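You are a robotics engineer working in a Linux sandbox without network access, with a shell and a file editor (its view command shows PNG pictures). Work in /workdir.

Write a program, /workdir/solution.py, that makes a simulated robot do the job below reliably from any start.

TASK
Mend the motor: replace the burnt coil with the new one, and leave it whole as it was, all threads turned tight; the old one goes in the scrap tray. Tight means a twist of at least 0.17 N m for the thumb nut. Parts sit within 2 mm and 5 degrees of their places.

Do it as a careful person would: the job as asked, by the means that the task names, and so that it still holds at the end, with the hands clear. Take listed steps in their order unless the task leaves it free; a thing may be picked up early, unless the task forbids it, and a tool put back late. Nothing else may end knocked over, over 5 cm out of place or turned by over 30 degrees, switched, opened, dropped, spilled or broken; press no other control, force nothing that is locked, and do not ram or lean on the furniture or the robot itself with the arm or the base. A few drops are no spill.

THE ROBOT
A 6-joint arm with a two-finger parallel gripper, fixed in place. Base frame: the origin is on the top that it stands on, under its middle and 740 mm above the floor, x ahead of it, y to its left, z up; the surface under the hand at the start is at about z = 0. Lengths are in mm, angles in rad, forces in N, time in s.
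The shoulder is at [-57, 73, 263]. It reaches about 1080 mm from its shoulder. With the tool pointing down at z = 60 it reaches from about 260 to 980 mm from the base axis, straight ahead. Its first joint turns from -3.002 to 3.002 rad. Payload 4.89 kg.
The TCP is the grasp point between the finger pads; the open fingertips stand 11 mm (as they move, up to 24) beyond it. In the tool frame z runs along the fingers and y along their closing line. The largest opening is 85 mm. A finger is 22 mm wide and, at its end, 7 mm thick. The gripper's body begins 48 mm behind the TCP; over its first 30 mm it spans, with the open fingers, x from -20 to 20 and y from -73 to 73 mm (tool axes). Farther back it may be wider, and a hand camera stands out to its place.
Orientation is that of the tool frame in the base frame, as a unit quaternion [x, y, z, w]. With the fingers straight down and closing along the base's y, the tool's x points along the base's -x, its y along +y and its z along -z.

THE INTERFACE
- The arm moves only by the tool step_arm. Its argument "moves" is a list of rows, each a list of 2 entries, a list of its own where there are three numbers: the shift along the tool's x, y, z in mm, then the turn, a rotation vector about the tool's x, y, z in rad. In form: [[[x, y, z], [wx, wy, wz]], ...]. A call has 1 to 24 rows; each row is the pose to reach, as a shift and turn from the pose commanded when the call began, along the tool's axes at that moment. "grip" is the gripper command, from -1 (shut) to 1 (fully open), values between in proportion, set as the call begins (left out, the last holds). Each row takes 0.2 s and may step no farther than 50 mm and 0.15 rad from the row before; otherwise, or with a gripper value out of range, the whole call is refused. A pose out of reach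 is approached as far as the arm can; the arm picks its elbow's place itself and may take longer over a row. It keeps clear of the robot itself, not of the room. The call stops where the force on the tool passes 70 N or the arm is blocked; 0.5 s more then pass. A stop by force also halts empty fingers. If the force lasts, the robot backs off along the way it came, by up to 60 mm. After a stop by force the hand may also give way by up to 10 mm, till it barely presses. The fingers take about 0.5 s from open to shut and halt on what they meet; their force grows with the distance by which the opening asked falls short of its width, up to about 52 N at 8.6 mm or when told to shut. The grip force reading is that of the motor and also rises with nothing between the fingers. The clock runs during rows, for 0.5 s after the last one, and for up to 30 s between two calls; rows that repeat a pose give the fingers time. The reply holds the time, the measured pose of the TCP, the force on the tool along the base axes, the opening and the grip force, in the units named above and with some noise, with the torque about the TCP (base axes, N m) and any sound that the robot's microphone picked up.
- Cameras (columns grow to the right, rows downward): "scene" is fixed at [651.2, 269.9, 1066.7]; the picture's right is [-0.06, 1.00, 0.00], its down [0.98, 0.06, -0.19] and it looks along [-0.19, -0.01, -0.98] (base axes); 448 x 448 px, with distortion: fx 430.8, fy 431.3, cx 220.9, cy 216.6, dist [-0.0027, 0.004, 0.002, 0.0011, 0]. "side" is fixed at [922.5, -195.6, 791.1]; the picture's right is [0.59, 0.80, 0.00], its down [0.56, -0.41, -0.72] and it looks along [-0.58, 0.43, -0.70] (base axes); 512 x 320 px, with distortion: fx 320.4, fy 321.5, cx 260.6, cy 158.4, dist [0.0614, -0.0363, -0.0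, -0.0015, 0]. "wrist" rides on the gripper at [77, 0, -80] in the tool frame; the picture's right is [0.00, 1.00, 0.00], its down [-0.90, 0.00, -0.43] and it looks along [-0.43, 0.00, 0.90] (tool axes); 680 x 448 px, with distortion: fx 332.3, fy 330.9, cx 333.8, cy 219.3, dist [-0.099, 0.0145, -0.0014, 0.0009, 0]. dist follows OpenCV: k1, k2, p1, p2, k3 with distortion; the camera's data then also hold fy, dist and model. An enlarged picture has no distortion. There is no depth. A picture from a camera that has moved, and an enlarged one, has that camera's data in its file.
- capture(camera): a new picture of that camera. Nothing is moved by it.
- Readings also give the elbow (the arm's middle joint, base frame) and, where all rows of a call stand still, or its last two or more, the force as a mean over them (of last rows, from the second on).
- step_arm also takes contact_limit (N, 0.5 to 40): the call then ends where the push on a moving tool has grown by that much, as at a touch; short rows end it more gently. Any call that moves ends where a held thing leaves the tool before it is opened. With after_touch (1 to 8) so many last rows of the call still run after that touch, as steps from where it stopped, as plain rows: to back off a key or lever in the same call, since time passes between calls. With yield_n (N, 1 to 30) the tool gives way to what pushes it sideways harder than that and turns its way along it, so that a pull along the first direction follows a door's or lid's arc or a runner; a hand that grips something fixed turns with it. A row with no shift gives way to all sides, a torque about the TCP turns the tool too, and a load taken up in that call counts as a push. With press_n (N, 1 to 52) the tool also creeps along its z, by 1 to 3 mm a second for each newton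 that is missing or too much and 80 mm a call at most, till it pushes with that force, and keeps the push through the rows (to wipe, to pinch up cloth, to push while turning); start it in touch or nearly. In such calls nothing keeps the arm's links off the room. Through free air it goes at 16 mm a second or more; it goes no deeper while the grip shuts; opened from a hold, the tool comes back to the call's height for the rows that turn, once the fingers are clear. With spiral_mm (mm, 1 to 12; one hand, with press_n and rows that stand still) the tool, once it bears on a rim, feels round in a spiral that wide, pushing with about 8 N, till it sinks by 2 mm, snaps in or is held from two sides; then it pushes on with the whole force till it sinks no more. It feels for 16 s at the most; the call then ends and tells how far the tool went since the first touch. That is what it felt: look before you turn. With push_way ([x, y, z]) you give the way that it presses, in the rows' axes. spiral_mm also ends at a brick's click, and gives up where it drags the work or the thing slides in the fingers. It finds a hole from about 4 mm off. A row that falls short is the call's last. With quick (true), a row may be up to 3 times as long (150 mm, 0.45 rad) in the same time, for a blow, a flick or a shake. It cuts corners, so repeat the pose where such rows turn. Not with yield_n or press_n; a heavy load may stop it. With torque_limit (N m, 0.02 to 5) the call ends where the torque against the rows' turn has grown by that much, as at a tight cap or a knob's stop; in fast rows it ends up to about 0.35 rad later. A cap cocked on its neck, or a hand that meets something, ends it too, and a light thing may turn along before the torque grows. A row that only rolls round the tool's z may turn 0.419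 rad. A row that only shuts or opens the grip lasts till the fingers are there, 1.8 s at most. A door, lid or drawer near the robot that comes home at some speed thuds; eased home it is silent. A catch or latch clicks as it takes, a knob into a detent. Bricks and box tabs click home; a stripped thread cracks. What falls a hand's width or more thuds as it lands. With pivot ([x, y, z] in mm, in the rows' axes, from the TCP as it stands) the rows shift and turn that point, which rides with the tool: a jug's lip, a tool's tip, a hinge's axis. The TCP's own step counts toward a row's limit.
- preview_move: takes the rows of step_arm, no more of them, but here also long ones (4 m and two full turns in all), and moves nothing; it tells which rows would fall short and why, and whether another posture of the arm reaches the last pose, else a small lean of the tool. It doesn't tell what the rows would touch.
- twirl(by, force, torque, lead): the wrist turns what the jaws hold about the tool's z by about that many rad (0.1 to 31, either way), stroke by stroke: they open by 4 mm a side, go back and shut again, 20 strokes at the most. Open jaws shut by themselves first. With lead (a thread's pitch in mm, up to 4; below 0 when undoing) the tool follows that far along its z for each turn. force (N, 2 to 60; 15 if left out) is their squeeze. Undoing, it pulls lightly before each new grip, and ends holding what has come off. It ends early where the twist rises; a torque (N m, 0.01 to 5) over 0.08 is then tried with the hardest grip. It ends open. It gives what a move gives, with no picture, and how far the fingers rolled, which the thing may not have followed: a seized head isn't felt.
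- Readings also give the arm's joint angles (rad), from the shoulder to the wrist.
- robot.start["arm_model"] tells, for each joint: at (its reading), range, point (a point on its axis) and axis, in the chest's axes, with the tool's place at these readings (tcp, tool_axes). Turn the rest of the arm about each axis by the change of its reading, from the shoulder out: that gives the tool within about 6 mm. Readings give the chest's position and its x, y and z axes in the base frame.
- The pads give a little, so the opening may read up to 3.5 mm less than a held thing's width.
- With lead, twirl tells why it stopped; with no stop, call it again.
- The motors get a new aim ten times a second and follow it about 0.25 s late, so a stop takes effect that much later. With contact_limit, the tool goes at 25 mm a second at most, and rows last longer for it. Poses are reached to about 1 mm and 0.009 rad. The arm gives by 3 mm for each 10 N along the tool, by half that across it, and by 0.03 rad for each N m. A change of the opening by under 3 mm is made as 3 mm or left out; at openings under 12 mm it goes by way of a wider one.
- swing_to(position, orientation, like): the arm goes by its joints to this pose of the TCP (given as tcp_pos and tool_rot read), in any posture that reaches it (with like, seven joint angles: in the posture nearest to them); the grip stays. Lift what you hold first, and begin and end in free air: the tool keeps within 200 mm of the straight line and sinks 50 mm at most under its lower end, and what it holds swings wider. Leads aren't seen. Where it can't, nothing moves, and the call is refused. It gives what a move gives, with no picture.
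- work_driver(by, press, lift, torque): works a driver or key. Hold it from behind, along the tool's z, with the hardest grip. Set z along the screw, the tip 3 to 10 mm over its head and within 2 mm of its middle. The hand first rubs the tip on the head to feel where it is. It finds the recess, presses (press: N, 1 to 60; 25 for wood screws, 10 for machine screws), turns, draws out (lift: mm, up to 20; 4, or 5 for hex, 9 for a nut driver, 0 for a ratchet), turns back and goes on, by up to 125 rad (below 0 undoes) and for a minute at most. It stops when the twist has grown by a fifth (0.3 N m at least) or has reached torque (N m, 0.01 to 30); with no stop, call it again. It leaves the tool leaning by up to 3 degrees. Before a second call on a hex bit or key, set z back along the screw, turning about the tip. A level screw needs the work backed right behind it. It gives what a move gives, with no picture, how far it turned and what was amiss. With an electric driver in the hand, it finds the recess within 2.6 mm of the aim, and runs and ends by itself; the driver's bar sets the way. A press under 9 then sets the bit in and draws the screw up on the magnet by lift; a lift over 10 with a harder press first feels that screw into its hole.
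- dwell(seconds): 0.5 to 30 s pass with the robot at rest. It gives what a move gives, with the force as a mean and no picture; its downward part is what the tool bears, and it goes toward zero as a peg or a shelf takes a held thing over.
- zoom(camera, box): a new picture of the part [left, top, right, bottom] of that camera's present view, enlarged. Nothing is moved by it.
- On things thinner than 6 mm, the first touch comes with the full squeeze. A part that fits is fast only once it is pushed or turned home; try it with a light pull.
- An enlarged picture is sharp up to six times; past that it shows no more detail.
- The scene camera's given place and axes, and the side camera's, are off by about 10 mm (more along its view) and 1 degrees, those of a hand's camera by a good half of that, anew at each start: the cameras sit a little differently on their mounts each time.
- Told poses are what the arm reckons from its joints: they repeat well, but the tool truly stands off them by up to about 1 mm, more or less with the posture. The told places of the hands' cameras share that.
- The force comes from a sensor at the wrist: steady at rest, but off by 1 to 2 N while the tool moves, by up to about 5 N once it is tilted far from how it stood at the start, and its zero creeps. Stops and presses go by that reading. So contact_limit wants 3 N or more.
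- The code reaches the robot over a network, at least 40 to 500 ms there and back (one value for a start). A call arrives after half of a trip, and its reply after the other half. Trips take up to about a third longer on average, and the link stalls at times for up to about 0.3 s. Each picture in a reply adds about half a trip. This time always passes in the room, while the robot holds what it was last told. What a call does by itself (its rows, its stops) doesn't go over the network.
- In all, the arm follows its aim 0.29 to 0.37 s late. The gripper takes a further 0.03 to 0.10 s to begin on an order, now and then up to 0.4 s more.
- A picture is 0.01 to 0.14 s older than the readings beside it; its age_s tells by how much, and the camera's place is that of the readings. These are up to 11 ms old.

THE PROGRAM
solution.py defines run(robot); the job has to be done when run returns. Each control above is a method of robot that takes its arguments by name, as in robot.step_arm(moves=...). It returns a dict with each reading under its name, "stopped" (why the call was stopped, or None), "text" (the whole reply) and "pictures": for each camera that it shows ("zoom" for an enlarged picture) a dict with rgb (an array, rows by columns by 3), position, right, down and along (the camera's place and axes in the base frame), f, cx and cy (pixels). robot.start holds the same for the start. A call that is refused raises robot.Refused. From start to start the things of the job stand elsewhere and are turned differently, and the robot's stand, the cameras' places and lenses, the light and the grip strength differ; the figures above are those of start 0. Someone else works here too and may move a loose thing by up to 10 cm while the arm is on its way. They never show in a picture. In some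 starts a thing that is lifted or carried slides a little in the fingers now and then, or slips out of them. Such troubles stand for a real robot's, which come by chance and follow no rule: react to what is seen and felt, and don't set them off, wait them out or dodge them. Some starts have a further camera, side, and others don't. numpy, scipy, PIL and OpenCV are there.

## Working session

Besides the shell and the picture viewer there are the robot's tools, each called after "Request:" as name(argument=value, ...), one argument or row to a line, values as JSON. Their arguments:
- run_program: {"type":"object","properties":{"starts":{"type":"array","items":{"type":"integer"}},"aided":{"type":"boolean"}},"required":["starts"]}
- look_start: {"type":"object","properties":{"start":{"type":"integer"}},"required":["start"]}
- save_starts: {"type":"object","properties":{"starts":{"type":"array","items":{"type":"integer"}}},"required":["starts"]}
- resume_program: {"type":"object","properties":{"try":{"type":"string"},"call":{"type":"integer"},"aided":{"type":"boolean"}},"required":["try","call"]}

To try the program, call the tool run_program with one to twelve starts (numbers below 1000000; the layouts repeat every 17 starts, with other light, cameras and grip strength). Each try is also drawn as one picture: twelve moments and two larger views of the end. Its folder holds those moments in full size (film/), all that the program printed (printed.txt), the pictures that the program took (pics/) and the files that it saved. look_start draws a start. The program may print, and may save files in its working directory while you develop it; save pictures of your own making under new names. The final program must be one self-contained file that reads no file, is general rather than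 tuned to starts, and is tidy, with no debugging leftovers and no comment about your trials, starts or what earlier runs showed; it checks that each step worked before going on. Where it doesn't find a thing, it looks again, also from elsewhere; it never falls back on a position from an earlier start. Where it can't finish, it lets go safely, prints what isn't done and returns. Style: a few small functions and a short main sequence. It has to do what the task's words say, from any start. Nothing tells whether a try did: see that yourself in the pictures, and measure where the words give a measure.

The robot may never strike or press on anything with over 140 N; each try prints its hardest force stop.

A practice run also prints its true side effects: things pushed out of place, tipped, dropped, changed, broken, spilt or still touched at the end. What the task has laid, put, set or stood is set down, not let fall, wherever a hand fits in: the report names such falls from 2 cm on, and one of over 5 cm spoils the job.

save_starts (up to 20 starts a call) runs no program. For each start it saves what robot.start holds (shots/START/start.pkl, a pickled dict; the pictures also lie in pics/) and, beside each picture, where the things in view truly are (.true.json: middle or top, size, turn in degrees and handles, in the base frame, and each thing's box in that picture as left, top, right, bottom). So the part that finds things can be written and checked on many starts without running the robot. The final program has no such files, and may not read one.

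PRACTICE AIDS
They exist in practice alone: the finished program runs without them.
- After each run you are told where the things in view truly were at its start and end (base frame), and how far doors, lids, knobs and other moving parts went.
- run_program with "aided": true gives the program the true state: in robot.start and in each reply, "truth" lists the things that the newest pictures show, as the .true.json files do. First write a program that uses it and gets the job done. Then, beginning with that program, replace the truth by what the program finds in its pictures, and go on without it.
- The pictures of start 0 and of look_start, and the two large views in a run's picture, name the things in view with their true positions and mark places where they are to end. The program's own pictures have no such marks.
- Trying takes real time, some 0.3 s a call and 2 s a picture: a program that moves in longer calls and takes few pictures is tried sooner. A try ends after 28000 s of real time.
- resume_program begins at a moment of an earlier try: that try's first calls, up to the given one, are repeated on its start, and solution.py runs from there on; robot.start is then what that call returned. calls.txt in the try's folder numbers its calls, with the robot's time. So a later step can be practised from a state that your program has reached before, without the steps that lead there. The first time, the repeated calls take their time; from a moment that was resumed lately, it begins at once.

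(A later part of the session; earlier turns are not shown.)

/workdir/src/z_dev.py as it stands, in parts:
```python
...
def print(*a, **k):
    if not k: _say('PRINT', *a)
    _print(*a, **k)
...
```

```bash
cd /workdir && for s in 0 1 2 3 4 5 6 7 8 9 10 11 12 13 14 15 16; do f=runs/052_start$s/printed.txt; [ -f $f ] && { echo "== $s"; cat $f | cut -c1-330; }; done; ls runs | tail -15
```

```text
== 0
Trouble: the thumb nut slipped out of the fingers.
rounds 0.15/0.29 0.14/0.59 0.35/0.11 0.24/0.12 0.44/0.56 0.43/0.21 0.44/0.08 0.43/0.11
CURVE 254.0 -0.2 gf 52.0 peak 0.34 13 -16 -15 -17 -12 -7 | 0.0/0 cover [300.0, 200.0, 81.0]:0.0/0 b nut [254.0, 200.0, 93.0]:-116.0/0 b nut [346.0, 200.0, 93.0]:-130.0/0
CURVE 346.0 -0.2 gf 52.0 peak 0.38 2 -13 -19 -20 -18 -18 | 0.0/0 cover [300.0, 200.0, 81.0]:0.0/0 b nut [254.0, 200.0, 93.0]:-116.0/0 b nut [346.0, 200.0, 93.0]:-119.0/0
The motor is mended.
== 1
Trouble: the thumb nut slipped out of the fingers.
rounds 0.16/0.29 0.14/0.59 0.36/0.06 0.23/0.11 0.47/0.03 0.42/0.21 0.42/0.66 0.44/0.13 0.43/0.09 0.42/0.09
CURVE 354.0 -0.2 gf 50.3 peak 0.38 -3 -8 -12 -11 -17 -16 | 39.0/0 cover [400.0, 200.0, 81.0]:0.0/0 b nut [354.0, 200.0, 93.0]:-122.0/0 b nut [446.0, 200.0, 93.0]:180.0/0
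CURVE 446.0 -0.2 gf 49.9 peak 0.42 1 -8 -23 -14 -14 -22 | 9.0/0 cover [400.0, 200.0, 81.0]:0.0/0 b nut [354.0, 200.0, 93.0]:-122.0/0 b nut [446.0, 200.0, 93.0]:-170.0/0
The motor is mended.
== 2
Trouble: the thumb nut slipped out of the fingers.
rounds 0.15/0.51 0.15/0.87 0.32/0.11 0.22/0.12 0.44/0.11 0.45/0.21 0.48/0.05 0.43/0.10
CURVE 355.0 -0.2 gf 56.3 peak 0.39 -1 -17 -12 -12 -14 -8 | 66.0/0 cover [400.0, 200.0, 81.0]:1.0/0 b nut [354.0, 200.0, 93.0]:167.0/0 b nut [446.0, 200.0, 93.0]:-145.0/0
CURVE 447.0 -0.2 gf 56.9 peak 0.34 0 -8 -16 -17 -13 -12 | 66.0/0 cover [400.0, 200.0, 81.0]:1.0/0 b nut [354.0, 200.0, 93.0]:167.0/0 b nut [446.0, 200.0, 93.0]:-134.0/0
The motor is mended.
== 3
Trouble: the cover is not where it was.
rounds 0.19/1.09 0.15/0.62 0.38/0.11 0.23/0.12 0.45/0.03 0.36/0.14
CURVE 304.0 -0.2 gf 49.2 peak 0.22 3 -0 2 1 -1 0 | -177.0/0 cover [350.0, 200.0, 80.0]:0.0/0 b nut [304.0, 200.0, 93.0]:6.0/0 b nut [396.0, 200.0, 93.0]:-162.0/0
CURVE 396.0 -0.2 gf 48.7 peak 0.15 1 -3 2 -4 -2 -3 | -177.0/0 cover [350.0, 200.0, 81.0]:0.0/0 b nut [304.0, 200.0, 93.0]:6.0/0 b nut [396.0, 200.0, 93.0]:-151.0/0
The motor is mended.
== 4
rounds 0.14/0.49 0.14/0.59 0.34/0.11 0.27/0.11 0.43/0.05 0.44/0.12
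CURVE 354.0 -0.2 gf 45.3 peak 0.36 6 -18 -21 -17 -11 -19 | .0/0 cover [400.0, 250.0, 81.0]:-1.0/0 b nut [354.0, 250.0, 93.0]:-100.0/0 b nut [446.0, 250.0, 93.0]:-127.0/0
CURVE 446.0 -0.2 gf 45.1 peak 0.38 1 -10 -11 -13 -17 -11 | .0/0 cover [400.0, 250.0, 81.0]:-1.0/0 b nut [354.0, 250.0, 93.0]:-100.0/0 b nut [446.0, 250.0, 93.0]:-116.0/0
The motor is mended.
== 5
Trouble: the thumb nut slipped out of the fingers.
Trouble: the cover slipped out of the fingers.
Trouble: the propeller is not where it was.
rounds 0.15/0.75 0.15/0.69 0.32/0.11 0.28/0.11 0.43/0.09 0.44/0.11
CURVE 355.0 -0.2 gf 51.9 peak 0.41 -3 -14 -8 -14 -9 -2 | -1.0/0 cover [400.0, 250.0, 81.0]:0.0/0 b nut [354.0, 250.0, 93.0]:-67.0/0 b nut [446.0, 250.0, 93.0]:-118.0/0
CURVE 447.0 -0.2 gf 52.5 peak 0.31 -3 -14 -1 -1 -10 -6 | -1.0/0 cover [400.0, 250.0, 81.0]:0.0/0 b nut [354.0, 250.0, 93.0]:-67.0/0 b nut [446.0, 250.0, 93.0]:-107.0/0
The motor is mended.
== 6
rounds 0.14/0.72 0.16/0.47 0.33/0.11 0.28/0.12 0.44/0.09 0.44/0.71 0.45/0.14 0.42/0.13
CURVE 403.0 -0.2 gf 43.6 peak 0.27 -3 -8 -5 -5 1 -4 | 8.0/0 cover [450.0, 150.0, 81.0]:0.0/0 b nut [404.0, 150.0, 93.0]:-119.0/0 b nut [496.0, 150.0, 93.0]:-107.0/0
CURVE 495.0 -0.2 gf 43.9 peak 0.18 2 2 2 -12 -0 -4 | 28.0/0 cover [450.0, 150.0, 81.0]:0.0/0 b nut [404.0, 150.0, 93.0]:-118.0/0 b nut [496.0, 150.0, 93.0]:-96.0/0
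The motor is mended.
== 7
rounds 0.16/0.54 0.15/0.62 0.29/0.11 0.31/0.11 0.42/0.06 0.43/0.10
CURVE 404.0 -0.2 gf 50.7 peak 0.20 -2 -7 3 3 -1 4 | 8.0/0 cover [450.0, 100.0, 81.0]:0.0/0 b nut [404.0, 100.0, 93.0]:-102.0/0 b nut [496.0, 100.0, 93.0]:-160.0/0
CURVE 496.0 -0.2 gf 51.1 peak 0.13 7 3 6 7 6 3 | 8.0/0 cover [450.0, 100.0, 81.0]:0.0/0 b nut [404.0, 100.0, 93.0]:-101.0/0 b nut [496.0, 100.0, 93.0]:-149.0/0
The motor is mended.
== 8
rounds 0.14/0.87 0.16/0.57 0.40/0.11 0.22/0.24 0.43/0.02 0.44/0.04
CURVE 304.0 -0.2 gf 48.5 peak 0.39 4 0 -21 -17 -10 -9 | 139.0/0 cover [350.0, 150.0, 81.0]:0.0/0 b nut [304.0, 150.0, 93.0]:-26.0/0 b nut [396.0, 150.0, 93.0]:-73.0/0
CURVE 396.0 -0.2 gf 49.3 peak 0.30 7 -8 -8 -9 -7 -12 | 139.0/0 cover [350.0, 150.0, 81.0]:0.0/0 b nut [304.0, 150.0, 93.0]:-26.0/0 b nut [396.0, 150.0, 93.0]:-62.0/0
The motor is mended.
== 9
rounds 0.15/0.54 0.17/0.61 0.36/0.11 0.28/0.11 0.40/0.13 0.42/0.26 0.41/0.05 0.50/0.05
CURVE 354.0 -0.2 gf 60.6 peak 0.40 -5 -13 -14 -15 -19 -8 | 5.0/0 cover [400.0, 200.0, 81.0]:0.0/0 b nut [354.0, 200.0, 93.0]:-106.0/0 b nut [446.0, 200.0, 93.0]:-129.0/0
CURVE 446.0 -0.2 gf 60.3 peak 0.36 7 -15 -14 -16 -10 -16 | 5.0/0 cover [400.0, 200.0, 81.0]:0.0/0 b nut [354.0, 200.0, 93.0]:-106.0/0 b nut [446.0, 200.0, 93.0]:-119.0/0
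The motor is mended.
== 10
Trouble: the new coil slipped out of the fingers.
Trouble: the new coil is not where it was.
Trouble: the new coil slipped out of the fingers.
Trouble: the thumb nut slipped out of the fingers.
rounds 0.16/0.29 0.15/0.56 0.33/0.11 0.25/0.11 0.44/0.03 0.42/0.25 0.46/0.08 0.43/0.08
CURVE 454.0 -0.2 gf 58.9 peak 0.36 6 -9 -16 -14 -10 -16 | 75.0/0 cover [500.0, 150.0, 81.0]:0.0/0 b nut [454.0, 150.0, 93.0]:-42.0/0 b nut [546.0, 150.0, 93.0]:-128.0/0
CURVE 546.0 -0.2 gf 58.5 peak 0.41 -7 -13 -15 -22 -16 -15 | 75.0/0 cover [500.0, 150.0, 81.0]:0.0/0 b nut [454.0, 150.0, 93.0]:-42.0/0 b nut [546.0, 150.0, 93.0]:-117.0/0
The motor is mended.
== 12
Trouble: the new coil slipped out of the fingers.
Trouble: the propeller does not go into its place.
rounds 0.14/0.73 0.15/0.59 0.31/0.12 0.22/0.12 0.44/0.09 0.45/0.14
CURVE 497.0 -0.2 gf 44.7 peak 0.22 -5 -6 -2 -2 -4 -1 | 9.0/0 cover [450.0, 250.0, 81.0]:0.0/0 b nut [404.0, 250.0, 93.0]:-127.0/0 b nut [496.0, 250.0, 93.0]:-115.0/0
CURVE 405.0 -0.2 gf 44.9 peak 0.18 5 -5 -3 -10 3 2 | 9.0/0 cover [450.0, 250.0, 81.0]:0.0/0 b nut [404.0, 250.0, 93.0]:-115.0/0 b nut [496.0, 250.0, 93.0]:-115.0/0
The motor is mended.
051_start12
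051_start2
051_start3
052_start0
052_start1
052_start10
052_start12
052_start2
052_start3
052_start4
052_start5
052_start6
052_start7
052_start8
052_start9
```

```bash
cd /workdir && grep -n "STEP\|tighten" runs/052_start3/log.txt | tail -40; sed -n '/STEP tighten_nuts/,$p' runs/052_start3/log.txt | cut -c1-200 | awk 'NR>150 && NR<330'
```

```text
1:   0.0 #0 STEP locate_motor
10:  13.2 #7 STEP remove propeller
23:  40.2 #20 STEP measure_motor
31:  57.1 #30 STEP remove thumb nut
76: 158.8 #78 STEP remove thumb nut
126: 270.6 #128 STEP remove cover
141: 299.3 #143 STEP scrap_old_coil
168: 347.8 #170 STEP refit new coil
196: 402.2 #199 STEP refit cover
232: 473.6 #239 STEP fit_nut thumb nut
282: 576.2 #291 STEP fit_nut thumb nut
333: 679.5 #344 STEP tighten_nuts
400: 818.7 #410  tighten 304.0 0.14 [0.19 1.09] j6 1.347
432: 862.2 #441  tighten 396.0 0.14 [0.15 0.62] j6 0.813
444: 878.3 #452  tighten 304.0 0.2 [0.38 0.11] j6 0.665
456: 894.4 #463  tighten 396.0 0.2 [0.23 0.12] j6 0.148
468: 910.8 #474  tighten 304.0 0.42 [0.45 0.03] j6 -0.007
482: 928.7 #487  tighten 396.0 0.42 [0.36 0.14] j6 0.319
483: 928.7 #487 STEP fit_propeller
511: 977.1 #518 STEP scrap_old_coil
518: 987.4 #526 STEP _experiment
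520:1018.5 #527 STEP remove propeller
 928.7 #487 STEP fit_propeller
 930.7 #488    step 6 {} [395.7, 200.2, 284.7] j6 0.33 F [0.3, -0.7, 0.2] Tz 0.0 w 34.6  
 932.5 #489    step 5 {'grip': 1.0} [383.4, 51.6, 339.5] j6 -0.253 F [-0.2, 0.2, 0.0] Tz 0.0 w 85.1  
 934.2 #491    step 3 {'grip': 1.0} [385.6, 106.5, 284.5] j6 -0.075 F [-0.2, -0.5, 0.7] Tz 0.0 w 85.1  
 936.6 #493    step 6 {'grip': 1.0} [385.3, -53.3, 284.7] j6 -0.571 F [0.1, -0.3, 0.4] Tz 0.01 w 85.1  
 936.6 #494  examine propeller [386.1   17.04   0.11] tilt 0.4 yaw -29.5 mid [385.99  17.08  18.11] TRUE [384.0, 30.0, 18.0] tilt 0 yaw 0.0 z [0.0, 36.0]
 936.6 #495  grasp propeller [385.85  17.1   42.61] [ 0.   -0.34]
 939.7 #496    step 5 {'grip': -0.01} [385.2, 17.7, 184.8] j6 -0.372 F [0.2, -1.3, 0.7] Tz 0.0 w 41.9  
 941.3 #497    step 4 {'grip': -0.01} [385.1, 18.1, 88.0] j6 -0.37 F [-0.1, -0.3, 1.2] Tz 0.02 w 41.9  
 945.9 #499    step 17 {'contact_limit': 5} [385.6, 17.4, 42.5] j6 -0.372 F [-0.2, -0.4, 0.8] Tz -0.01 w 41.9  
 947.7 #500    step 1 {'grip': -1.0} [385.5, 16.7, 42.6] j6 -0.375 F [-0.4, -0.1, 0.5] Tz -0.01 w 33.6  
 949.3 #501    step 4 {} [385.3, 16.5, 54.0] j6 -0.375 F [0.0, -0.2, -0.5] Tz -0.01 w 33.6  
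 951.1 #502    step 5 {} [384.8, 16.7, 189.1] j6 -0.375 F [0.3, -0.1, -1.0] Tz -0.01 w 33.6  
 953.1 #503    step 6 {} [349.5, 201.2, 189.2] j6 0.227 F [0.1, -0.7, -0.4] Tz 0.01 w 33.6  
 954.3 #504    step 2 {} [349.9, 201.2, 186.9] j6 0.227 F [-0.1, -0.8, 0.1] Tz 0.01 w 33.6  
 958.3 #505    step 16 {'contact_limit': 6} [349.9, 200.9, 159.7] j6 0.225 F [0.0, -0.1, 0.9] Tz 0.01 w 33.6 stopped in row 16: the force on the tool changed by as much as was ask 
 959.5 #506    step 1 {'grip': 0.21} [349.9, 200.9, 159.7] j6 0.225 F [0.1, 0.3, 0.5] Tz 0.01 w 51.8  
 960.6 #507    step 2 {} [349.7, 201.1, 187.6] j6 0.225 F [0.8, -0.1, -0.5] Tz 0.0 w 51.8  
 962.0 #508    step 1 {'grip': -1.0} [349.7, 201.1, 187.7] j6 0.225 F [0.5, 0.2, -0.5] Tz 0.0 w 0.0  
 964.6 #509    step 11 {'contact_limit': 4} [349.9, 201.0, 177.0] j6 0.225 F [-0.1, -0.6, 1.4] Tz -0.01 w 0.0 stopped in row 10: the force on the tool changed by as much as was ask 
 967.0 #510    step 8 {'press_n': 25} [351.1, 201.4, 176.6] j6 0.223 F [-4.7, -1.2, 25.6] Tz -0.01 w 0.0  
 969.4 #511    step 8 {'press_n': 38} [350.9, 201.3, 175.5] j6 0.225 F [-9.3, -2.7, 37.8] Tz -0.02 w 0.0  ['heard: snap']
 970.6 #512    step 2 {} [349.6, 200.6, 188.2] j6 0.223 F [0.1, 0.1, 0.2] Tz 0.0 w 0.0  
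 971.8 #513    step 1 {'grip': -0.58} [349.7, 200.6, 188.3] j6 0.223 F [0.1, -0.2, 0.1] Tz -0.01 w 17.9  
 973.4 #514    step 4 {} [350.1, 200.7, 283.7] j6 0.223 F [-0.5, -0.5, 0.1] Tz -0.01 w 17.9  
 975.0 #515    step 4 {'grip': 1.0} [349.3, 291.8, 340.4] j6 0.461 F [0.6, -0.9, -0.1] Tz -0.01 w 84.8  
 977.1 #517    step 5 {'grip': 1.0} [362.9, 135.9, 341.4] j6 0.009 F [0.0, 0.6, 0.4] Tz -0.01 w 84.8  
 977.1 #518  examine propeller [350.48 201.05 116.  ] tilt 0.0 yaw -29.9 mid [350.48 201.05 134.  ] TRUE [349.0, 214.0, 134.0] tilt 0 yaw 0.0 z [116.0, 152.0]
 977.1 #518 STEP scrap_old_coil
 980.8 #519    step 11 {'grip': 1.0} [701.6, 339.1, 284.7] j6 0.302 F [-0.3, 0.0, 0.6] Tz 0.01 w 84.8  
 982.9 #521    step 5 {'grip': 1.0} [702.1, 179.2, 284.3] j6 0.072 F [0.2, 0.0, 0.8] Tz 0.01 w 84.8  
 982.9 #522  examine scrap tray [701.47 249.22  -0.  ] tilt 0.0 yaw -13.5 mid [701.47 249.22  12.5 ] TRUE [701.0, 248.0, 13.0] tilt 0 yaw -13.0 z [0.0, 25.0]
 985.2 #523    step 6 {'grip': 1.0} [701.0, 340.6, 287.1] j6 0.305 F [0.3, -0.5, 0.8] Tz 0.0 w 84.8  
 987.4 #525    step 5 {'grip': 1.0} [700.4, 180.0, 286.6] j6 0.072 F [0.0, 0.6, 0.4] Tz 0.0 w 84.8  
 987.4 #526  examine burnt coil [701.05 250.48   4.  ] tilt 0.2 yaw 19.0 mid [700.97 250.45  23.5 ] TRUE [700.0, 249.0, 24.0] tilt 0 yaw 3.0 z [4.0, 44.0]
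 987.4 #526 STEP _experiment
 987.4 #526 PRINT rounds 0.19/1.09 0.15/0.62 0.38/0.11 0.23/0.12 0.45/0.03 0.36/0.14
1018.5 #527 STEP remove propeller
1021.3 #528    step 10 {'grip': 1.0} [383.9, 51.6, 338.9] j6 -0.265 F [0.5, 0.4, 0.7] Tz 0.01 w 84.8  
1023.8 #530    step 7 {'grip': -0.01} [349.7, 200.7, 188.3] j6 0.216 F [-0.2, -0.1, 0.7] Tz 0.01 w 41.9  
1026.8 #531    step 11 {'contact_limit': 5} [350.7, 200.9, 158.8] j6 0.216 F [-0.4, -0.2, 0.4] Tz 0.01 w 41.9  
1028.7 #532    step 1 {'grip': -1.0} [351.0, 201.0, 159.0] j6 0.215 F [-0.5, -0.3, 3.6] Tz 0.02 w 33.6  
1030.8 #533    step 7 {} [350.2, 200.9, 189.8] j6 0.216 F [-0.1, 0.1, -0.4] Tz 0.02 w 33.6  ['heard: pop']
1033.0 #535    step 6 {} [400.9, 15.8, 189.7] j6 -0.358 F [-0.7, 0.5, 0.1] Tz 0.0 w 33.6  
1034.6 #536    step 4 {} [401.1, 16.5, 97.5] j6 -0.356 F [-0.1, -0.6, 0.3] Tz 0.0 w 33.6  
1037.4 #537    step 10 {'contact_limit': 6} [401.0, 15.7, 53.2] j6 -0.358 F [0.0, 0.3, -0.4] Tz 0.01 w 33.6  
1039.9 #538    step 16 {'contact_limit': 4} [400.8, 15.6, 43.6] j6 -0.358 F [0.9, -0.5, -0.4] Tz 0.0 w 33.6 stopped in row 9: the force on the tool changed by as much as was aske 
1041.1 #539    step 1 {'grip': 0.21} [400.7, 15.6, 43.2] j6 -0.358 F [0.1, -0.5, 0.2] Tz 0.0 w 51.5  
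1043.1 #540    step 6 {} [400.4, 16.0, 87.9] j6 -0.358 F [0.3, 0.3, -0.3] Tz 0.0 w 51.5  
1043.1 #540  set [400.33  15.74   0.  ] [ 0.   -0.23]
1044.7 #541    step 4 {} [400.9, 15.8, 184.9] j6 -0.358 F [0.2, 0.1, -0.4] Tz 0.0 w 51.5  
1045.7 #542    step 1 {} [401.0, 15.8, 184.8] j6 0.002 F [-0.1, -0.2, 0.1] Tz 0.0 w 51.5  
1047.1 #543    step 3 {} [400.8, 15.8, 230.1] j6 -0.002 F [0.5, 0.2, -0.2] Tz -0.01 w 51.5  
1049.1 #544    step 6 {'grip': 1.0} [350.2, 200.6, 230.3] j6 0.216 F [0.0, -0.6, 0.7] Tz 0.02 w 85.1  
1051.0 #546    step 4 {'grip': -0.25} [304.3, 200.4, 184.8] j6 -0.054 F [-0.5, -0.2, 0.9] Tz 0.0 w 32.3  
1052.2 #547    step 2 {'grip': -0.25} [304.2, 200.3, 145.2] j6 -0.054 F [-0.1, -0.2, 0.6] Tz 0.02 w 32.3  
1055.2 #548    step 11 {'contact_limit': 5} [305.0, 200.5, 114.9] j6 -0.054 F [-0.2, 0.3, 1.2] Tz 0.02 w 32.3  
1056.6 #549    step 3 {} [305.0, 200.5, 115.0] j6 -0.054 F [-0.2, 0.3, 0.8] Tz 0.02 w 32.3  
1057.8 #550    step 1 {'grip': -1.0} [304.9, 200.4, 115.0] j6 -0.056 F [-1.2, -0.2, 3.4] Tz -0.07 w 23.0  
1059.0 #551    step 2 {} [304.9, 200.4, 115.0] j6 -0.058 F [0.7, -0.1, 0.9] Tz -0.01 w 23.0  
1060.2 #552    step 2 {} [304.9, 200.4, 115.0] j6 -0.058 F [0.2, -0.7, 1.1] Tz 0.07 w 23.0  
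1061.4 #553    step 2 {} [304.9, 200.4, 114.9] j6 -0.058 F [-0.6, -0.8, 2.1] Tz -0.13 w 23.0  
1062.6 #554    step 2 {} [304.9, 200.4, 114.9] j6 -0.058 F [-0.3, -0.5, 1.2] Tz -0.07 w 23.0  
1063.8 #555    step 2 {} [304.9, 200.4, 114.9] j6 -0.058 F [-0.2, 0.2, 1.1] Tz 0.23 w 23.0  
1065.0 #556    step 2 {} [304.9, 200.4, 114.9] j6 -0.058 F [-0.6, -0.2, 1.1] Tz 0.24 w 23.0  
1066.2 #557    step 2 {} [304.9, 200.4, 114.9] j6 -0.058 F [-0.6, 0.2, 1.9] Tz 0.14 w 23.0  
1067.4 #558    step 2 {} [304.9, 200.4, 114.9] j6 -0.058 F [-1.4, -0.2, 2.9] Tz -0.05 w 23.0  
1068.6 #559    step 2 {} [304.9, 200.4, 114.9] j6 -0.093 F [0.2, -0.8, 0.7] Tz -0.18 w 23.0  
1069.8 #560    step 2 {} [304.9, 200.4, 114.9] j6 -0.096 F [0.8, 0.7, 0.9] Tz 0.11 w 23.0  
1071.0 #561    step 2 {} [304.9, 200.4, 114.9] j6 -0.096 F [0.0, 0.8, 1.1] Tz 0.17 w 23.0  
1072.1 #562    step 2 {} [304.8, 200.4, 114.9] j6 -0.096 F [-0.7, -0.2, 2.9] Tz -0.19 w 23.0  
1073.3 #563    step 2 {} [304.8, 200.4, 114.8] j6 -0.096 F [-0.2, -0.3, 2.2] Tz -0.19 w 23.0  
1074.5 #564    step 2 {} [304.8, 200.4, 114.8] j6 -0.096 F [0.5, -0.9, 0.5] Tz -0.11 w 23.0  
1075.7 #565    step 2 {} [304.8, 200.4, 114.8] j6 -0.096 F [0.6, -0.1, 0.7] Tz 0.13 w 23.0  
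1076.9 #566    step 2 {} [304.8, 200.4, 114.8] j6 -0.096 F [0.5, 0.0, 0.6] Tz 0.11 w 23.0  
1078.1 #567    step 2 {} [304.8, 200.4, 114.8] j6 -0.096 F [-0.2, -0.3, 0.8] Tz 0.12 w 23.0  
1079.3 #568    step 2 {} [304.8, 200.4, 114.8] j6 -0.138 F [-0.3, 0.5, 2.8] Tz -0.18 w 23.0  
1080.5 #569    step 2 {} [304.8, 200.4, 114.8] j6 -0.141 F [0.5, 0.2, 1.0] Tz 0.14 w 23.0  
1081.7 #570    step 2 {} [304.8, 200.4, 114.8] j6 -0.141 F [0.1, 0.9, 1.5] Tz 0.0 w 23.0  
1082.9 #571    step 2 {} [304.8, 200.4, 114.8] j6 -0.141 F [0.9, 0.6, 1.0] Tz 0.16 w 23.0  
1084.1 #572    step 2 {} [304.8, 200.4, 114.8] j6 -0.141 F [0.5, 1.2, 1.1] Tz 0.17 w 23.0  
1085.3 #573    step 2 {} [304.8, 200.4, 114.8] j6 -0.141 F [-0.6, -0.3, 2.6] Tz -0.2 w 23.0  
1086.5 #574    step 2 {} [304.8, 200.4, 114.8] j6 -0.141 F [0.2, 1.2, 1.1] Tz 0.11 w 23.0  
1087.7 #575    step 2 {} [304.8, 200.4, 114.8] j6 -0.141 F [-0.1, 0.7, 1.4] Tz 0.05 w 23.0  
1088.9 #576    step 2 {} [304.8, 200.4, 114.7] j6 -0.141 F [0.0, 0.2, 1.8] Tz -0.15 w 23.0  
1090.9 #577    step 2 {} [304.8, 200.5, 114.8] j6 -0.176 F [0.4, 0.6, 0.6] Tz 0.09 w 23.0  
1092.1 #578    step 2 {} [304.8, 200.5, 114.8] j6 -0.176 F [0.1, -0.1, 0.5] Tz -0.19 w 23.0  
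1093.3 #579    step 2 {} [304.8, 200.5, 114.8] j6 -0.176 F [0.6, 1.1, 0.4] Tz 0.12 w 23.0  
1094.5 #580    step 2 {} [304.8, 200.5, 114.8] j6 -0.176 F [1.1, 0.9, 0.8] Tz 0.18 w 23.0  
1095.7 #581    step 2 {} [304.8, 200.5, 114.8] j6 -0.176 F [1.2, 0.1, 0.7] Tz -0.09 w 23.0  
1096.9 #582    step 2 {} [304.8, 200.5, 114.9] j6 -0.176 F [0.5, 0.4, 0.5] Tz 0.1 w 23.0  
1098.1 #583    step 2 {} [304.8, 200.5, 114.9] j6 -0.176 F [0.6, 0.5, 0.6] Tz 0.13 w 23.0  
1099.3 #584    step 2 {} [304.8, 200.5, 114.9] j6 -0.176 F [0.3, 0.3, 0.4] Tz -0.18 w 23.0  
1100.5 #585    step 2 {} [304.8, 200.5, 114.9] j6 -0.176 F [0.6, 1.3, 0.6] Tz 0.15 w 23.0  
1101.7 #586    step 2 {} [304.8, 200.5, 114.9] j6 -0.218 F [0.4, 0.3, 0.7] Tz -0.17 w 23.0  
1102.9 #587    step 2 {} [304.8, 200.5, 114.9] j6 -0.222 F [0.4, 0.9, 0.8] Tz 0.09 w 23.0  
1104.0 #588    step 2 {} [304.8, 200.5, 115.0] j6 -0.222 F [-0.1, 0.6, 0.7] Tz 0.14 w 23.0  
1105.2 #589    step 2 {} [304.8, 200.5, 115.0] j6 -0.222 F [0.2, -0.3, 0.8] Tz -0.02 w 23.0  
1106.4 #590    step 2 {} [304.8, 200.5, 115.0] j6 -0.222 F [0.2, -0.2, 0.8] Tz -0.16 w 23.0  
1107.6 #591    step 2 {} [304.8, 200.5, 115.0] j6 -0.222 F [0.5, 1.0, 0.8] Tz 0.11 w 23.0  
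1108.8 #592    step 2 {} [304.8, 200.5, 115.0] j6 -0.222 F [0.0, -0.5, 0.6] Tz -0.1 w 23.0  
1110.0 #593    step 2 {} [304.8, 200.5, 115.1] j6 -0.222 F [0.5, 0.8, 0.7] Tz 0.13 w 23.0  
1111.2 #594    step 2 {} [304.8, 200.5, 115.1] j6 -0.222 F [0.0, -0.5, 0.3] Tz -0.12 w 23.0  
1112.4 #595    step 2 {} [304.8, 200.5, 115.1] j6 -0.255 F [0.5, 0.1, 1.1] Tz -0.12 w 23.0  
1113.6 #596    step 2 {} [304.8, 200.6, 115.1] j6 -0.257 F [0.3, 0.1, 0.7] Tz -0.13 w 23.0  
1114.8 #597    step 2 {} [304.8, 200.6, 115.2] j6 -0.257 F [0.4, 0.7, 1.0] Tz 0.04 w 23.0  
1116.0 #598    step 2 {} [304.8, 200.6, 115.2] j6 -0.257 F [0.5, 0.7, 0.8] Tz -0.05 w 23.0  
1117.2 #599    step 2 {} [304.8, 200.6, 115.2] j6 -0.257 F [0.6, 1.0, 0.8] Tz 0.08 w 23.0  
1118.3 #600    step 2 {} [304.8, 200.6, 115.2] j6 -0.257 F [0.9, 0.2, 0.9] Tz 0.2 w 23.0  
1119.5 #601    step 2 {} [304.8, 200.6, 115.2] j6 -0.257 F [0.1, 0.7, 0.8] Tz -0.09 w 23.0  
1120.7 #602    step 2 {} [304.8, 200.6, 115.3] j6 -0.257 F [0.2, 0.9, 0.7] Tz -0.02 w 23.0  
1121.9 #603    step 2 {} [304.8, 200.6, 115.3] j6 -0.257 F [0.9, 0.3, 0.7] Tz 0.15 w 23.0  
1124.0 #604    step 1 {'grip': -0.2} [304.8, 200.6, 115.2] j6 -0.257 F [-0.1, 0.2, 1.0] Tz 0.01 w 33.9  
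1125.4 #605    step 3 {} [305.1, 200.6, 185.3] j6 -0.255 F [0.0, -0.2, -0.3] Tz 0.0 w 33.9  
1126.4 #606    step 1 {} [305.1, 200.6, 185.2] j6 -0.002 F [0.2, -0.1, -0.1] Tz -0.02 w 33.9  
1127.8 #607    step 3 {} [304.6, 200.7, 230.4] j6 -0.003 F [-0.2, 0.5, -0.5] Tz -0.01 w 33.9  
1129.2 #608    step 3 {'grip': 1.0} [350.4, 201.4, 229.6] j6 0.215 F [-0.1, 0.5, 0.4] Tz 0.01 w 85.1  
1129.2 #609 PRINT CURVE 304.0 -0.2 gf 49.2 peak 0.22 3 -0 2 1 -1 0 | -177.0/0 cover [350.0, 200.0, 80.0]:0.0/0 b nut [304.0, 200.0, 93.0]:6.0/0 b nut [396.0, 200.0, 93.0]:-162.0/0
1130.9 #610    step 3 {'grip': -0.25} [396.6, 200.7, 184.4] j6 0.265 F [-0.4, -0.4, 1.2] Tz 0.0 w 32.0  
1132.1 #611    step 2 {'grip': -0.25} [396.4, 201.0, 145.4] j6 0.265 F [0.0, -0.4, 0.8] Tz 0.01 w 32.0  
1135.2 #612    step 12 {'contact_limit': 5} [396.5, 201.0, 115.3] j6 0.265 F [0.5, -0.4, 0.4] Tz 0.02 w 32.0  
1136.6 #613    step 3 {} [396.5, 201.0, 115.4] j6 0.265 F [0.9, -0.1, 0.4] Tz 0.01 w 32.0  
1137.8 #614    step 1 {'grip': -1.0} [396.5, 200.3, 115.3] j6 0.265 F [0.3, -2.4, 1.1] Tz 0.02 w 23.0  
1139.0 #615    step 2 {} [396.5, 200.3, 115.3] j6 0.265 F [0.6, -2.4, 0.6] Tz 0.07 w 23.0  
1140.2 #616    step 2 {} [396.5, 200.3, 115.3] j6 0.265 F [0.7, -2.2, 0.6] Tz 0.17 w 23.0  
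1141.4 #617    step 2 {} [396.5, 200.3, 115.2] j6 0.265 F [-0.1, -3.4, 0.7] Tz -0.08 w 23.0  
1142.6 #618    step 2 {} [396.5, 200.3, 115.2] j6 0.265 F [-0.3, -2.8, 1.7] Tz -0.13 w 23.0  
1143.8 #619    step 2 {} [396.5, 200.3, 115.2] j6 0.265 F [0.8, -2.4, 0.6] Tz 0.17 w 23.0  
1145.0 #620    step 2 {} [396.5, 200.3, 115.2] j6 0.265 F [0.4, -3.5, 0.7] Tz 0.05 w 23.0  
1146.2 #621    step 2 {} [396.5, 200.3, 115.2] j6 0.265 F [0.1, -3.0, 0.4] Tz 0.04 w 23.0  
1147.4 #622    step 2 {} [396.5, 200.3, 115.2] j6 0.265 F [0.3, -3.6, 0.9] Tz -0.1 w 23.0  
1148.6 #623    step 2 {} [396.5, 200.4, 115.2] j6 0.234 F [1.8, -3.3, 0.7] Tz -0.07 w 23.0  
1149.8 #624    step 2 {} [396.5, 200.4, 115.2] j6 0.23 F [2.4, -2.9, 1.0] Tz 0.17 w 23.0  
1150.9 #625    step 2 {} [396.4, 200.4, 115.2] j6 0.23 F [1.5, -4.2, 0.6] Tz -0.1 w 23.0  
1152.1 #626    step 2 {} [396.4, 200.4, 115.1] j6 0.23 F [0.8, -3.5, 1.2] Tz -0.14 w 23.0  
1153.3 #627    step 2 {} [396.4, 200.4, 115.1] j6 0.23 F [2.4, -3.6, 0.6] Tz 0.1 w 23.0  
1154.5 #628    step 2 {} [396.4, 200.4, 115.1] j6 0.23 F [1.6, -3.6, 0.3] Tz -0.1 w 23.0  
1155.7 #629    step 2 {} [396.4, 200.4, 115.1] j6 0.23 F [0.3, -3.3, 1.8] Tz 0.0 w 23.0  
1156.9 #630    step 2 {} [396.4, 200.4, 115.1] j6 0.23 F [2.1, -3.4, 0.6] Tz 0.02 w 23.0  
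1158.1 #631    step 2 {} [396.4, 200.4, 115.1] j6 0.23 F [1.2, -4.0, 0.7] Tz -0.11 w 23.0  
1159.3 #632    step 2 {} [396.4, 200.4, 115.1] j6 0.192 F [1.8, -3.3, 1.1] Tz -0.15 w 23.0  
1160.5 #633    step 2 {} [396.4, 200.4, 115.1] j6 0.188 F [1.2, -4.5, 1.2] Tz -0.06 w 23.0  
1161.7 #634    step 2 {} [396.4, 200.4, 115.1] j6 0.19 F [1.8, -3.3, 1.1] Tz 0.15 w 23.0  
1162.9 #635    step 2 {} [396.4, 200.4, 115.1] j6 0.19 F [2.5, -3.6, 0.3] Tz 0.13 w 23.0  
1164.1 #636    step 2 {} [396.4, 200.4, 115.1] j6 0.192 F [1.5, -4.2, 0.6] Tz -0.02 w 23.0  
1165.3 #637    step 2 {} [396.4, 200.4, 115.1] j6 0.19 F [0.6, -3.8, 2.5] Tz -0.11 w 23.0  
1166.5 #638    step 2 {} [396.4, 200.4, 115.1] j6 0.19 F [1.0, -3.5, 2.3] Tz -0.07 w 23.0  
1167.7 #639    step 2 {} [396.4, 200.4, 115.1] j6 0.19 F [1.0, -3.2, 1.7] Tz 0.07 w 23.0  
1168.9 #640    step 2 {} [396.4, 200.4, 115.1] j6 0.19 F [2.3, -3.4, 0.9] Tz 0.13 w 23.0  
1170.0 #641    step 2 {} [396.3, 200.5, 115.1] j6 0.154 F [1.4, -4.0, 0.6] Tz -0.01 w 23.0  
1171.2 #642    step 2 {} [396.3, 200.5, 115.1] j6 0.152 F [1.6, -3.0, 1.5] Tz 0.12 w 23.0  
1172.4 #643    step 2 {} [396.3, 200.5, 115.1] j6 0.152 F [1.3, -3.9, 0.7] Tz -0.14 w 23.0  
1173.6 #644    step 2 {} [396.3, 200.5, 115.1] j6 0.152 F [1.3, -3.8, 0.5] Tz -0.11 w 23.0  
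1174.8 #645    step 2 {} [396.3, 200.5, 115.0] j6 0.152 F [2.0, -4.1, 0.8] Tz -0.07 w 23.0  
1176.0 #646    step 2 {} [396.3, 200.5, 115.0] j6 0.152 F [1.3, -2.6, 0.6] Tz 0.13 w 23.0  
1177.2 #647    step 2 {} [396.3, 200.5, 115.0] j6 0.152 F [0.7, -3.0, 1.8] Tz 0.01 w 23.0  
1178.4 #648    step 2 {} [396.3, 200.5, 115.0] j6 0.152 F [0.9, -3.6, 0.9] Tz -0.12 w 23.0  
1179.5 #649    step 2 {} [396.3, 200.5, 115.0] j6 0.152 F [2.0, -3.7, 0.8] Tz -0.03 w 23.0  
1180.7 #650    step 2 {} [396.3, 200.5, 115.0] j6 0.119 F [0.9, -2.9, 0.8] Tz -0.01 w 23.0  
1181.9 #651    step 2 {} [396.3, 200.4, 115.1] j6 0.113 F [1.5, -3.9, 0.5] Tz -0.04 w 23.0  
1183.1 #652    step 2 {} [396.3, 200.4, 115.0] j6 0.11 F [1.9, -2.8, 0.4] Tz -0.05 w 23.0  
1184.3 #653    step 2 {} [396.3, 200.4, 115.0] j6 0.106 F [1.2, -3.8, 0.7] Tz -0.08 w 23.0  
1185.5 #654    step 2 {} [396.3, 200.4, 115.0] j6 0.106 F [1.5, -3.3, 0.6] Tz -0.02 w 23.0  
1186.7 #655    step 2 {} [396.3, 200.4, 115.0] j6 0.106 F [1.8, -3.3, 0.5] Tz 0.05 w 23.0  
1187.9 #656    step 2 {} [396.3, 200.4, 115.0] j6 0.106 F [1.3, -2.4, 0.5] Tz 0.15 w 23.0  
1189.0 #657    step 2 {} [396.3, 200.4, 115.0] j6 0.106 F [0.9, -3.1, 1.2] Tz -0.05 w 23.0  
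1190.2 #658    step 2 {} [396.3, 200.4, 115.0] j6 0.106 F [0.5, -2.9, 1.1] Tz -0.04 w 23.0  
1191.4 #659    step 2 {} [396.3, 200.5, 115.0] j6 0.073 F [1.4, -2.7, 0.6] Tz 0.02 w 23.0  
1192.6 #660    step 2 {} [396.3, 200.5, 115.0] j6 0.073 F [1.3, -4.0, 1.4] Tz -0.11 w 23.0  
1193.8 #661    step 2 {} [396.3, 200.5, 115.0] j6 0.073 F [1.8, -4.0, 0.6] Tz 0.01 w 23.0  
1195.0 #662    step 2 {} [396.2, 200.5, 115.0] j6 0.073 F [1.0, -4.3, 0.8] Tz -0.09 w 23.0  
1196.2 #663    step 2 {} [396.2, 200.5, 115.0] j6 0.073 F [1.8, -3.9, 0.7] Tz 0.06 w 23.0  
1197.4 #664    step 2 {} [396.2, 200.5, 115.0] j6 0.073 F [0.8, -3.2, 1.4] Tz 0.05 w 23.0  
1198.5 #665    step 2 {} [396.2, 200.5, 115.0] j6 0.073 F [2.2, -3.7, 0.7] Tz 0.03 w 23.0  
1199.7 #666    step 2 {} [396.2, 200.5, 115.0] j6 0.073 F [1.3, -3.2, 0.9] Tz -0.02 w 23.0  
1200.9 #667    step 2 {} [396.2, 200.5, 114.9] j6 0.073 F [1.0, -3.9, 0.5] Tz -0.11 w 23.0  
1202.1 #668    step 1 {'grip': -0.2} [396.0, 201.2, 115.0] j6 0.07 F [0.0, 0.0, 0.0] Tz 0.0 w 33.9  
1203.5 #669    step 3 {} [396.0, 200.0, 185.1] j6 0.066 F [-0.1, 0.2, 0.1] Tz -0.01 w 33.9  
1204.5 #670    step 1 {} [396.3, 200.1, 184.9] j6 -0.005 F [0.0, -0.1, 0.0] Tz -0.01 w 33.9  
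```

```bash
cd /workdir && python3 - <<'E'
import pickle
s=pickle.load(open('runs/052_start3/shots.pkl','rb'))
for t in s[-1]['truth']: print(t)
print()
for t in s[4]['truth']: print(t)
E
sed -n 480,492p runs/052_start3/calls.txt | cut -c1-150; sed -n 465,473p runs/052_start7/calls.txt | cut -c1-150;  sed -n 477,484p runs/052_start12/calls.txt | cut -c1-150; grep -n "STEP fit_prop" runs/052_start{3,7,12,6}/log.txt; ls runs/052_start3
```

```text
{'name': 'motor rotor', 'centre': [350.0, 200.0, 86.0], 'size': [32.0, 32.0, 98.0], 'yaw': 0.0, 'tilt': 0, 'foot_top_z': [37.0, 135.0]}
{'name': 'new coil', 'centre': [350.0, 201.0, 58.0], 'size': [58.0, 58.0, 40.0], 'yaw': -177.0, 'tilt': 0, 'foot_top_z': [38.0, 78.0]}
{'name': 'motor cover', 'centre': [350.0, 200.0, 81.0], 'size': [116.0, 66.0, 35.0], 'yaw': 0.0, 'tilt': 0, 'foot_top_z': [63.0, 98.0]}
{'name': 'thumb nut', 'centre': [304.0, 200.0, 93.0], 'size': [25.0, 25.0, 16.0], 'yaw': 6.0, 'tilt': 0, 'foot_top_z': [85.0, 101.0]}
{'name': 'thumb nut', 'centre': [396.0, 200.0, 93.0], 'size': [25.0, 25.0, 16.0], 'yaw': -151.0, 'tilt': 0, 'foot_top_z': [85.0, 101.0]}
{'name': 'fan propeller', 'centre': [398.0, 30.0, 18.0], 'size': [161.0, 149.0, 36.0], 'yaw': 0.0, 'tilt': 0, 'foot_top_z': [0.0, 36.0]}
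{'name': 'burnt coil', 'centre': [700.0, 249.0, 24.0], 'size': [58.0, 58.0, 40.0], 'yaw': 3.0, 'tilt': 0, 'foot_top_z': [4.0, 44.0]}
{'name': 'motor scrap', 'top': [701.0, 248.0, 4.0], 'size': [144.0, 114.0], 'yaw': -13.0}
{'name': 'rotor stand', 'centre': [540.0, 310.0, 8.0], 'size': [50.0, 50.0, 16.0], 'yaw': 0.0, 'tilt': 0, 'foot_top_z': [0.0, 16.0]}
{'name': 'fan motor leaflet', 'centre': [350.0, 522.0, 133.0], 'size': [420.0, 193.0, 265.0], 'yaw': -8.0, 'tilt': 0, 'foot_top_z': [0.0, 265.0]}
{'name': 'pivot block', 'centre': [210.0, -120.0, 15.0], 'size': [54.0, 54.0, 30.0], 'yaw': -14.0, 'tilt': 0, 'foot_top_z': [0.0, 30.0]}
{'name': 'scrap tray', 'centre': [701.0, 248.0, 13.0], 'size': [150.0, 120.0, 25.0], 'yaw': -13.0, 'tilt': 0, 'foot_top_z': [0.0, 25.0]}

{'name': 'motor rotor', 'centre': [350.0, 200.0, 86.0], 'size': [32.0, 32.0, 98.0], 'yaw': 0.0, 'tilt': 0, 'foot_top_z': [37.0, 135.0]}
{'name': 'new coil', 'centre': [528.0, 122.0, 20.0], 'size': [58.0, 58.0, 40.0], 'yaw': -177.0, 'tilt': 0, 'foot_top_z': [0.0, 40.0]}
{'name': 'motor cover', 'centre': [350.0, 200.0, 81.0], 'size': [116.0, 66.0, 35.0], 'yaw': 0.0, 'tilt': 0, 'foot_top_z': [63.0, 98.0]}
{'name': 'thumb nut', 'centre': [304.0, 200.0, 93.0], 'size': [25.0, 25.0, 16.0], 'yaw': 0.0, 'tilt': 0, 'foot_top_z': [85.0, 101.0]}
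{'name': 'thumb nut', 'centre': [396.0, 200.0, 93.0], 'size': [25.0, 25.0, 16.0], 'yaw': 0.0, 'tilt': 0, 'foot_top_z': [85.0, 101.0]}
{'name': 'fan propeller', 'centre': [384.0, 30.0, 18.0], 'size': [161.0, 149.0, 36.0], 'yaw': 0.0, 'tilt': 0, 'foot_top_z': [0.0, 36.0]}
{'name': 'burnt coil', 'centre': [350.0, 200.0, 58.0], 'size': [58.0, 58.0, 40.0], 'yaw': 0.0, 'tilt': 0, 'foot_top_z': [38.0, 78.0]}
{'name': 'motor scrap', 'top': [701.0, 248.0, 4.0], 'size': [144.0, 114.0], 'yaw': -13.0}
{'name': 'rotor stand', 'centre': [540.0, 310.0, 8.0], 'size': [50.0, 50.0, 16.0], 'yaw': 0.0, 'tilt': 0, 'foot_top_z': [0.0, 16.0]}
{'name': 'pivot block', 'centre': [210.0, -120.0, 15.0], 'size': [54.0, 54.0, 30.0], 'yaw': -14.0, 'tilt': 0, 'foot_top_z': [0.0, 30.0]}
{'name': 'fan motor leaflet', 'centre': [350.0, 522.0, 133.0], 'size': [420.0, 193.0, 265.0], 'yaw': -8.0, 'tilt': 0, 'foot_top_z': [0.0, 265.0]}
480 920.3 s step_arm
481 921.5 s step_arm
482 922.7 s step_arm
483 923.9 s step_arm
484 925.1 s step_arm
485 926.3 s step_arm
486 927.5 s step_arm
487 928.7 s step_arm
488 930.7 s step_arm
489 932.5 s step_arm
490 932.7 s capture
491 934.2 s step_arm
492 934.4 s zoom
465 870.9 s step_arm
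466 872.0 s step_arm
467 873.1 s step_arm
468 874.3 s step_arm
469 875.4 s step_arm
470 876.5 s step_arm
471 878.5 s step_arm
472 880.4 s step_arm
473 880.5 s capture
477 954.4 s step_arm
478 955.7 s step_arm
479 957.0 s step_arm
480 958.4 s step_arm
481 959.7 s step_arm
482 961.8 s step_arm
483 963.9 s step_arm
484 964.1 s capture
runs/052_start3/log.txt:483: 928.7 #487 STEP fit_propeller
runs/052_start7/log.txt:469: 876.5 #470 STEP fit_propeller
runs/052_start12/log.txt:481: 959.7 #481 STEP fit_propeller
runs/052_start6/log.txt:518: 889.1 #516 STEP fit_propeller
calls.txt
film
film.png
log.txt
pics
printed.txt
shots.pkl
solution.py
```

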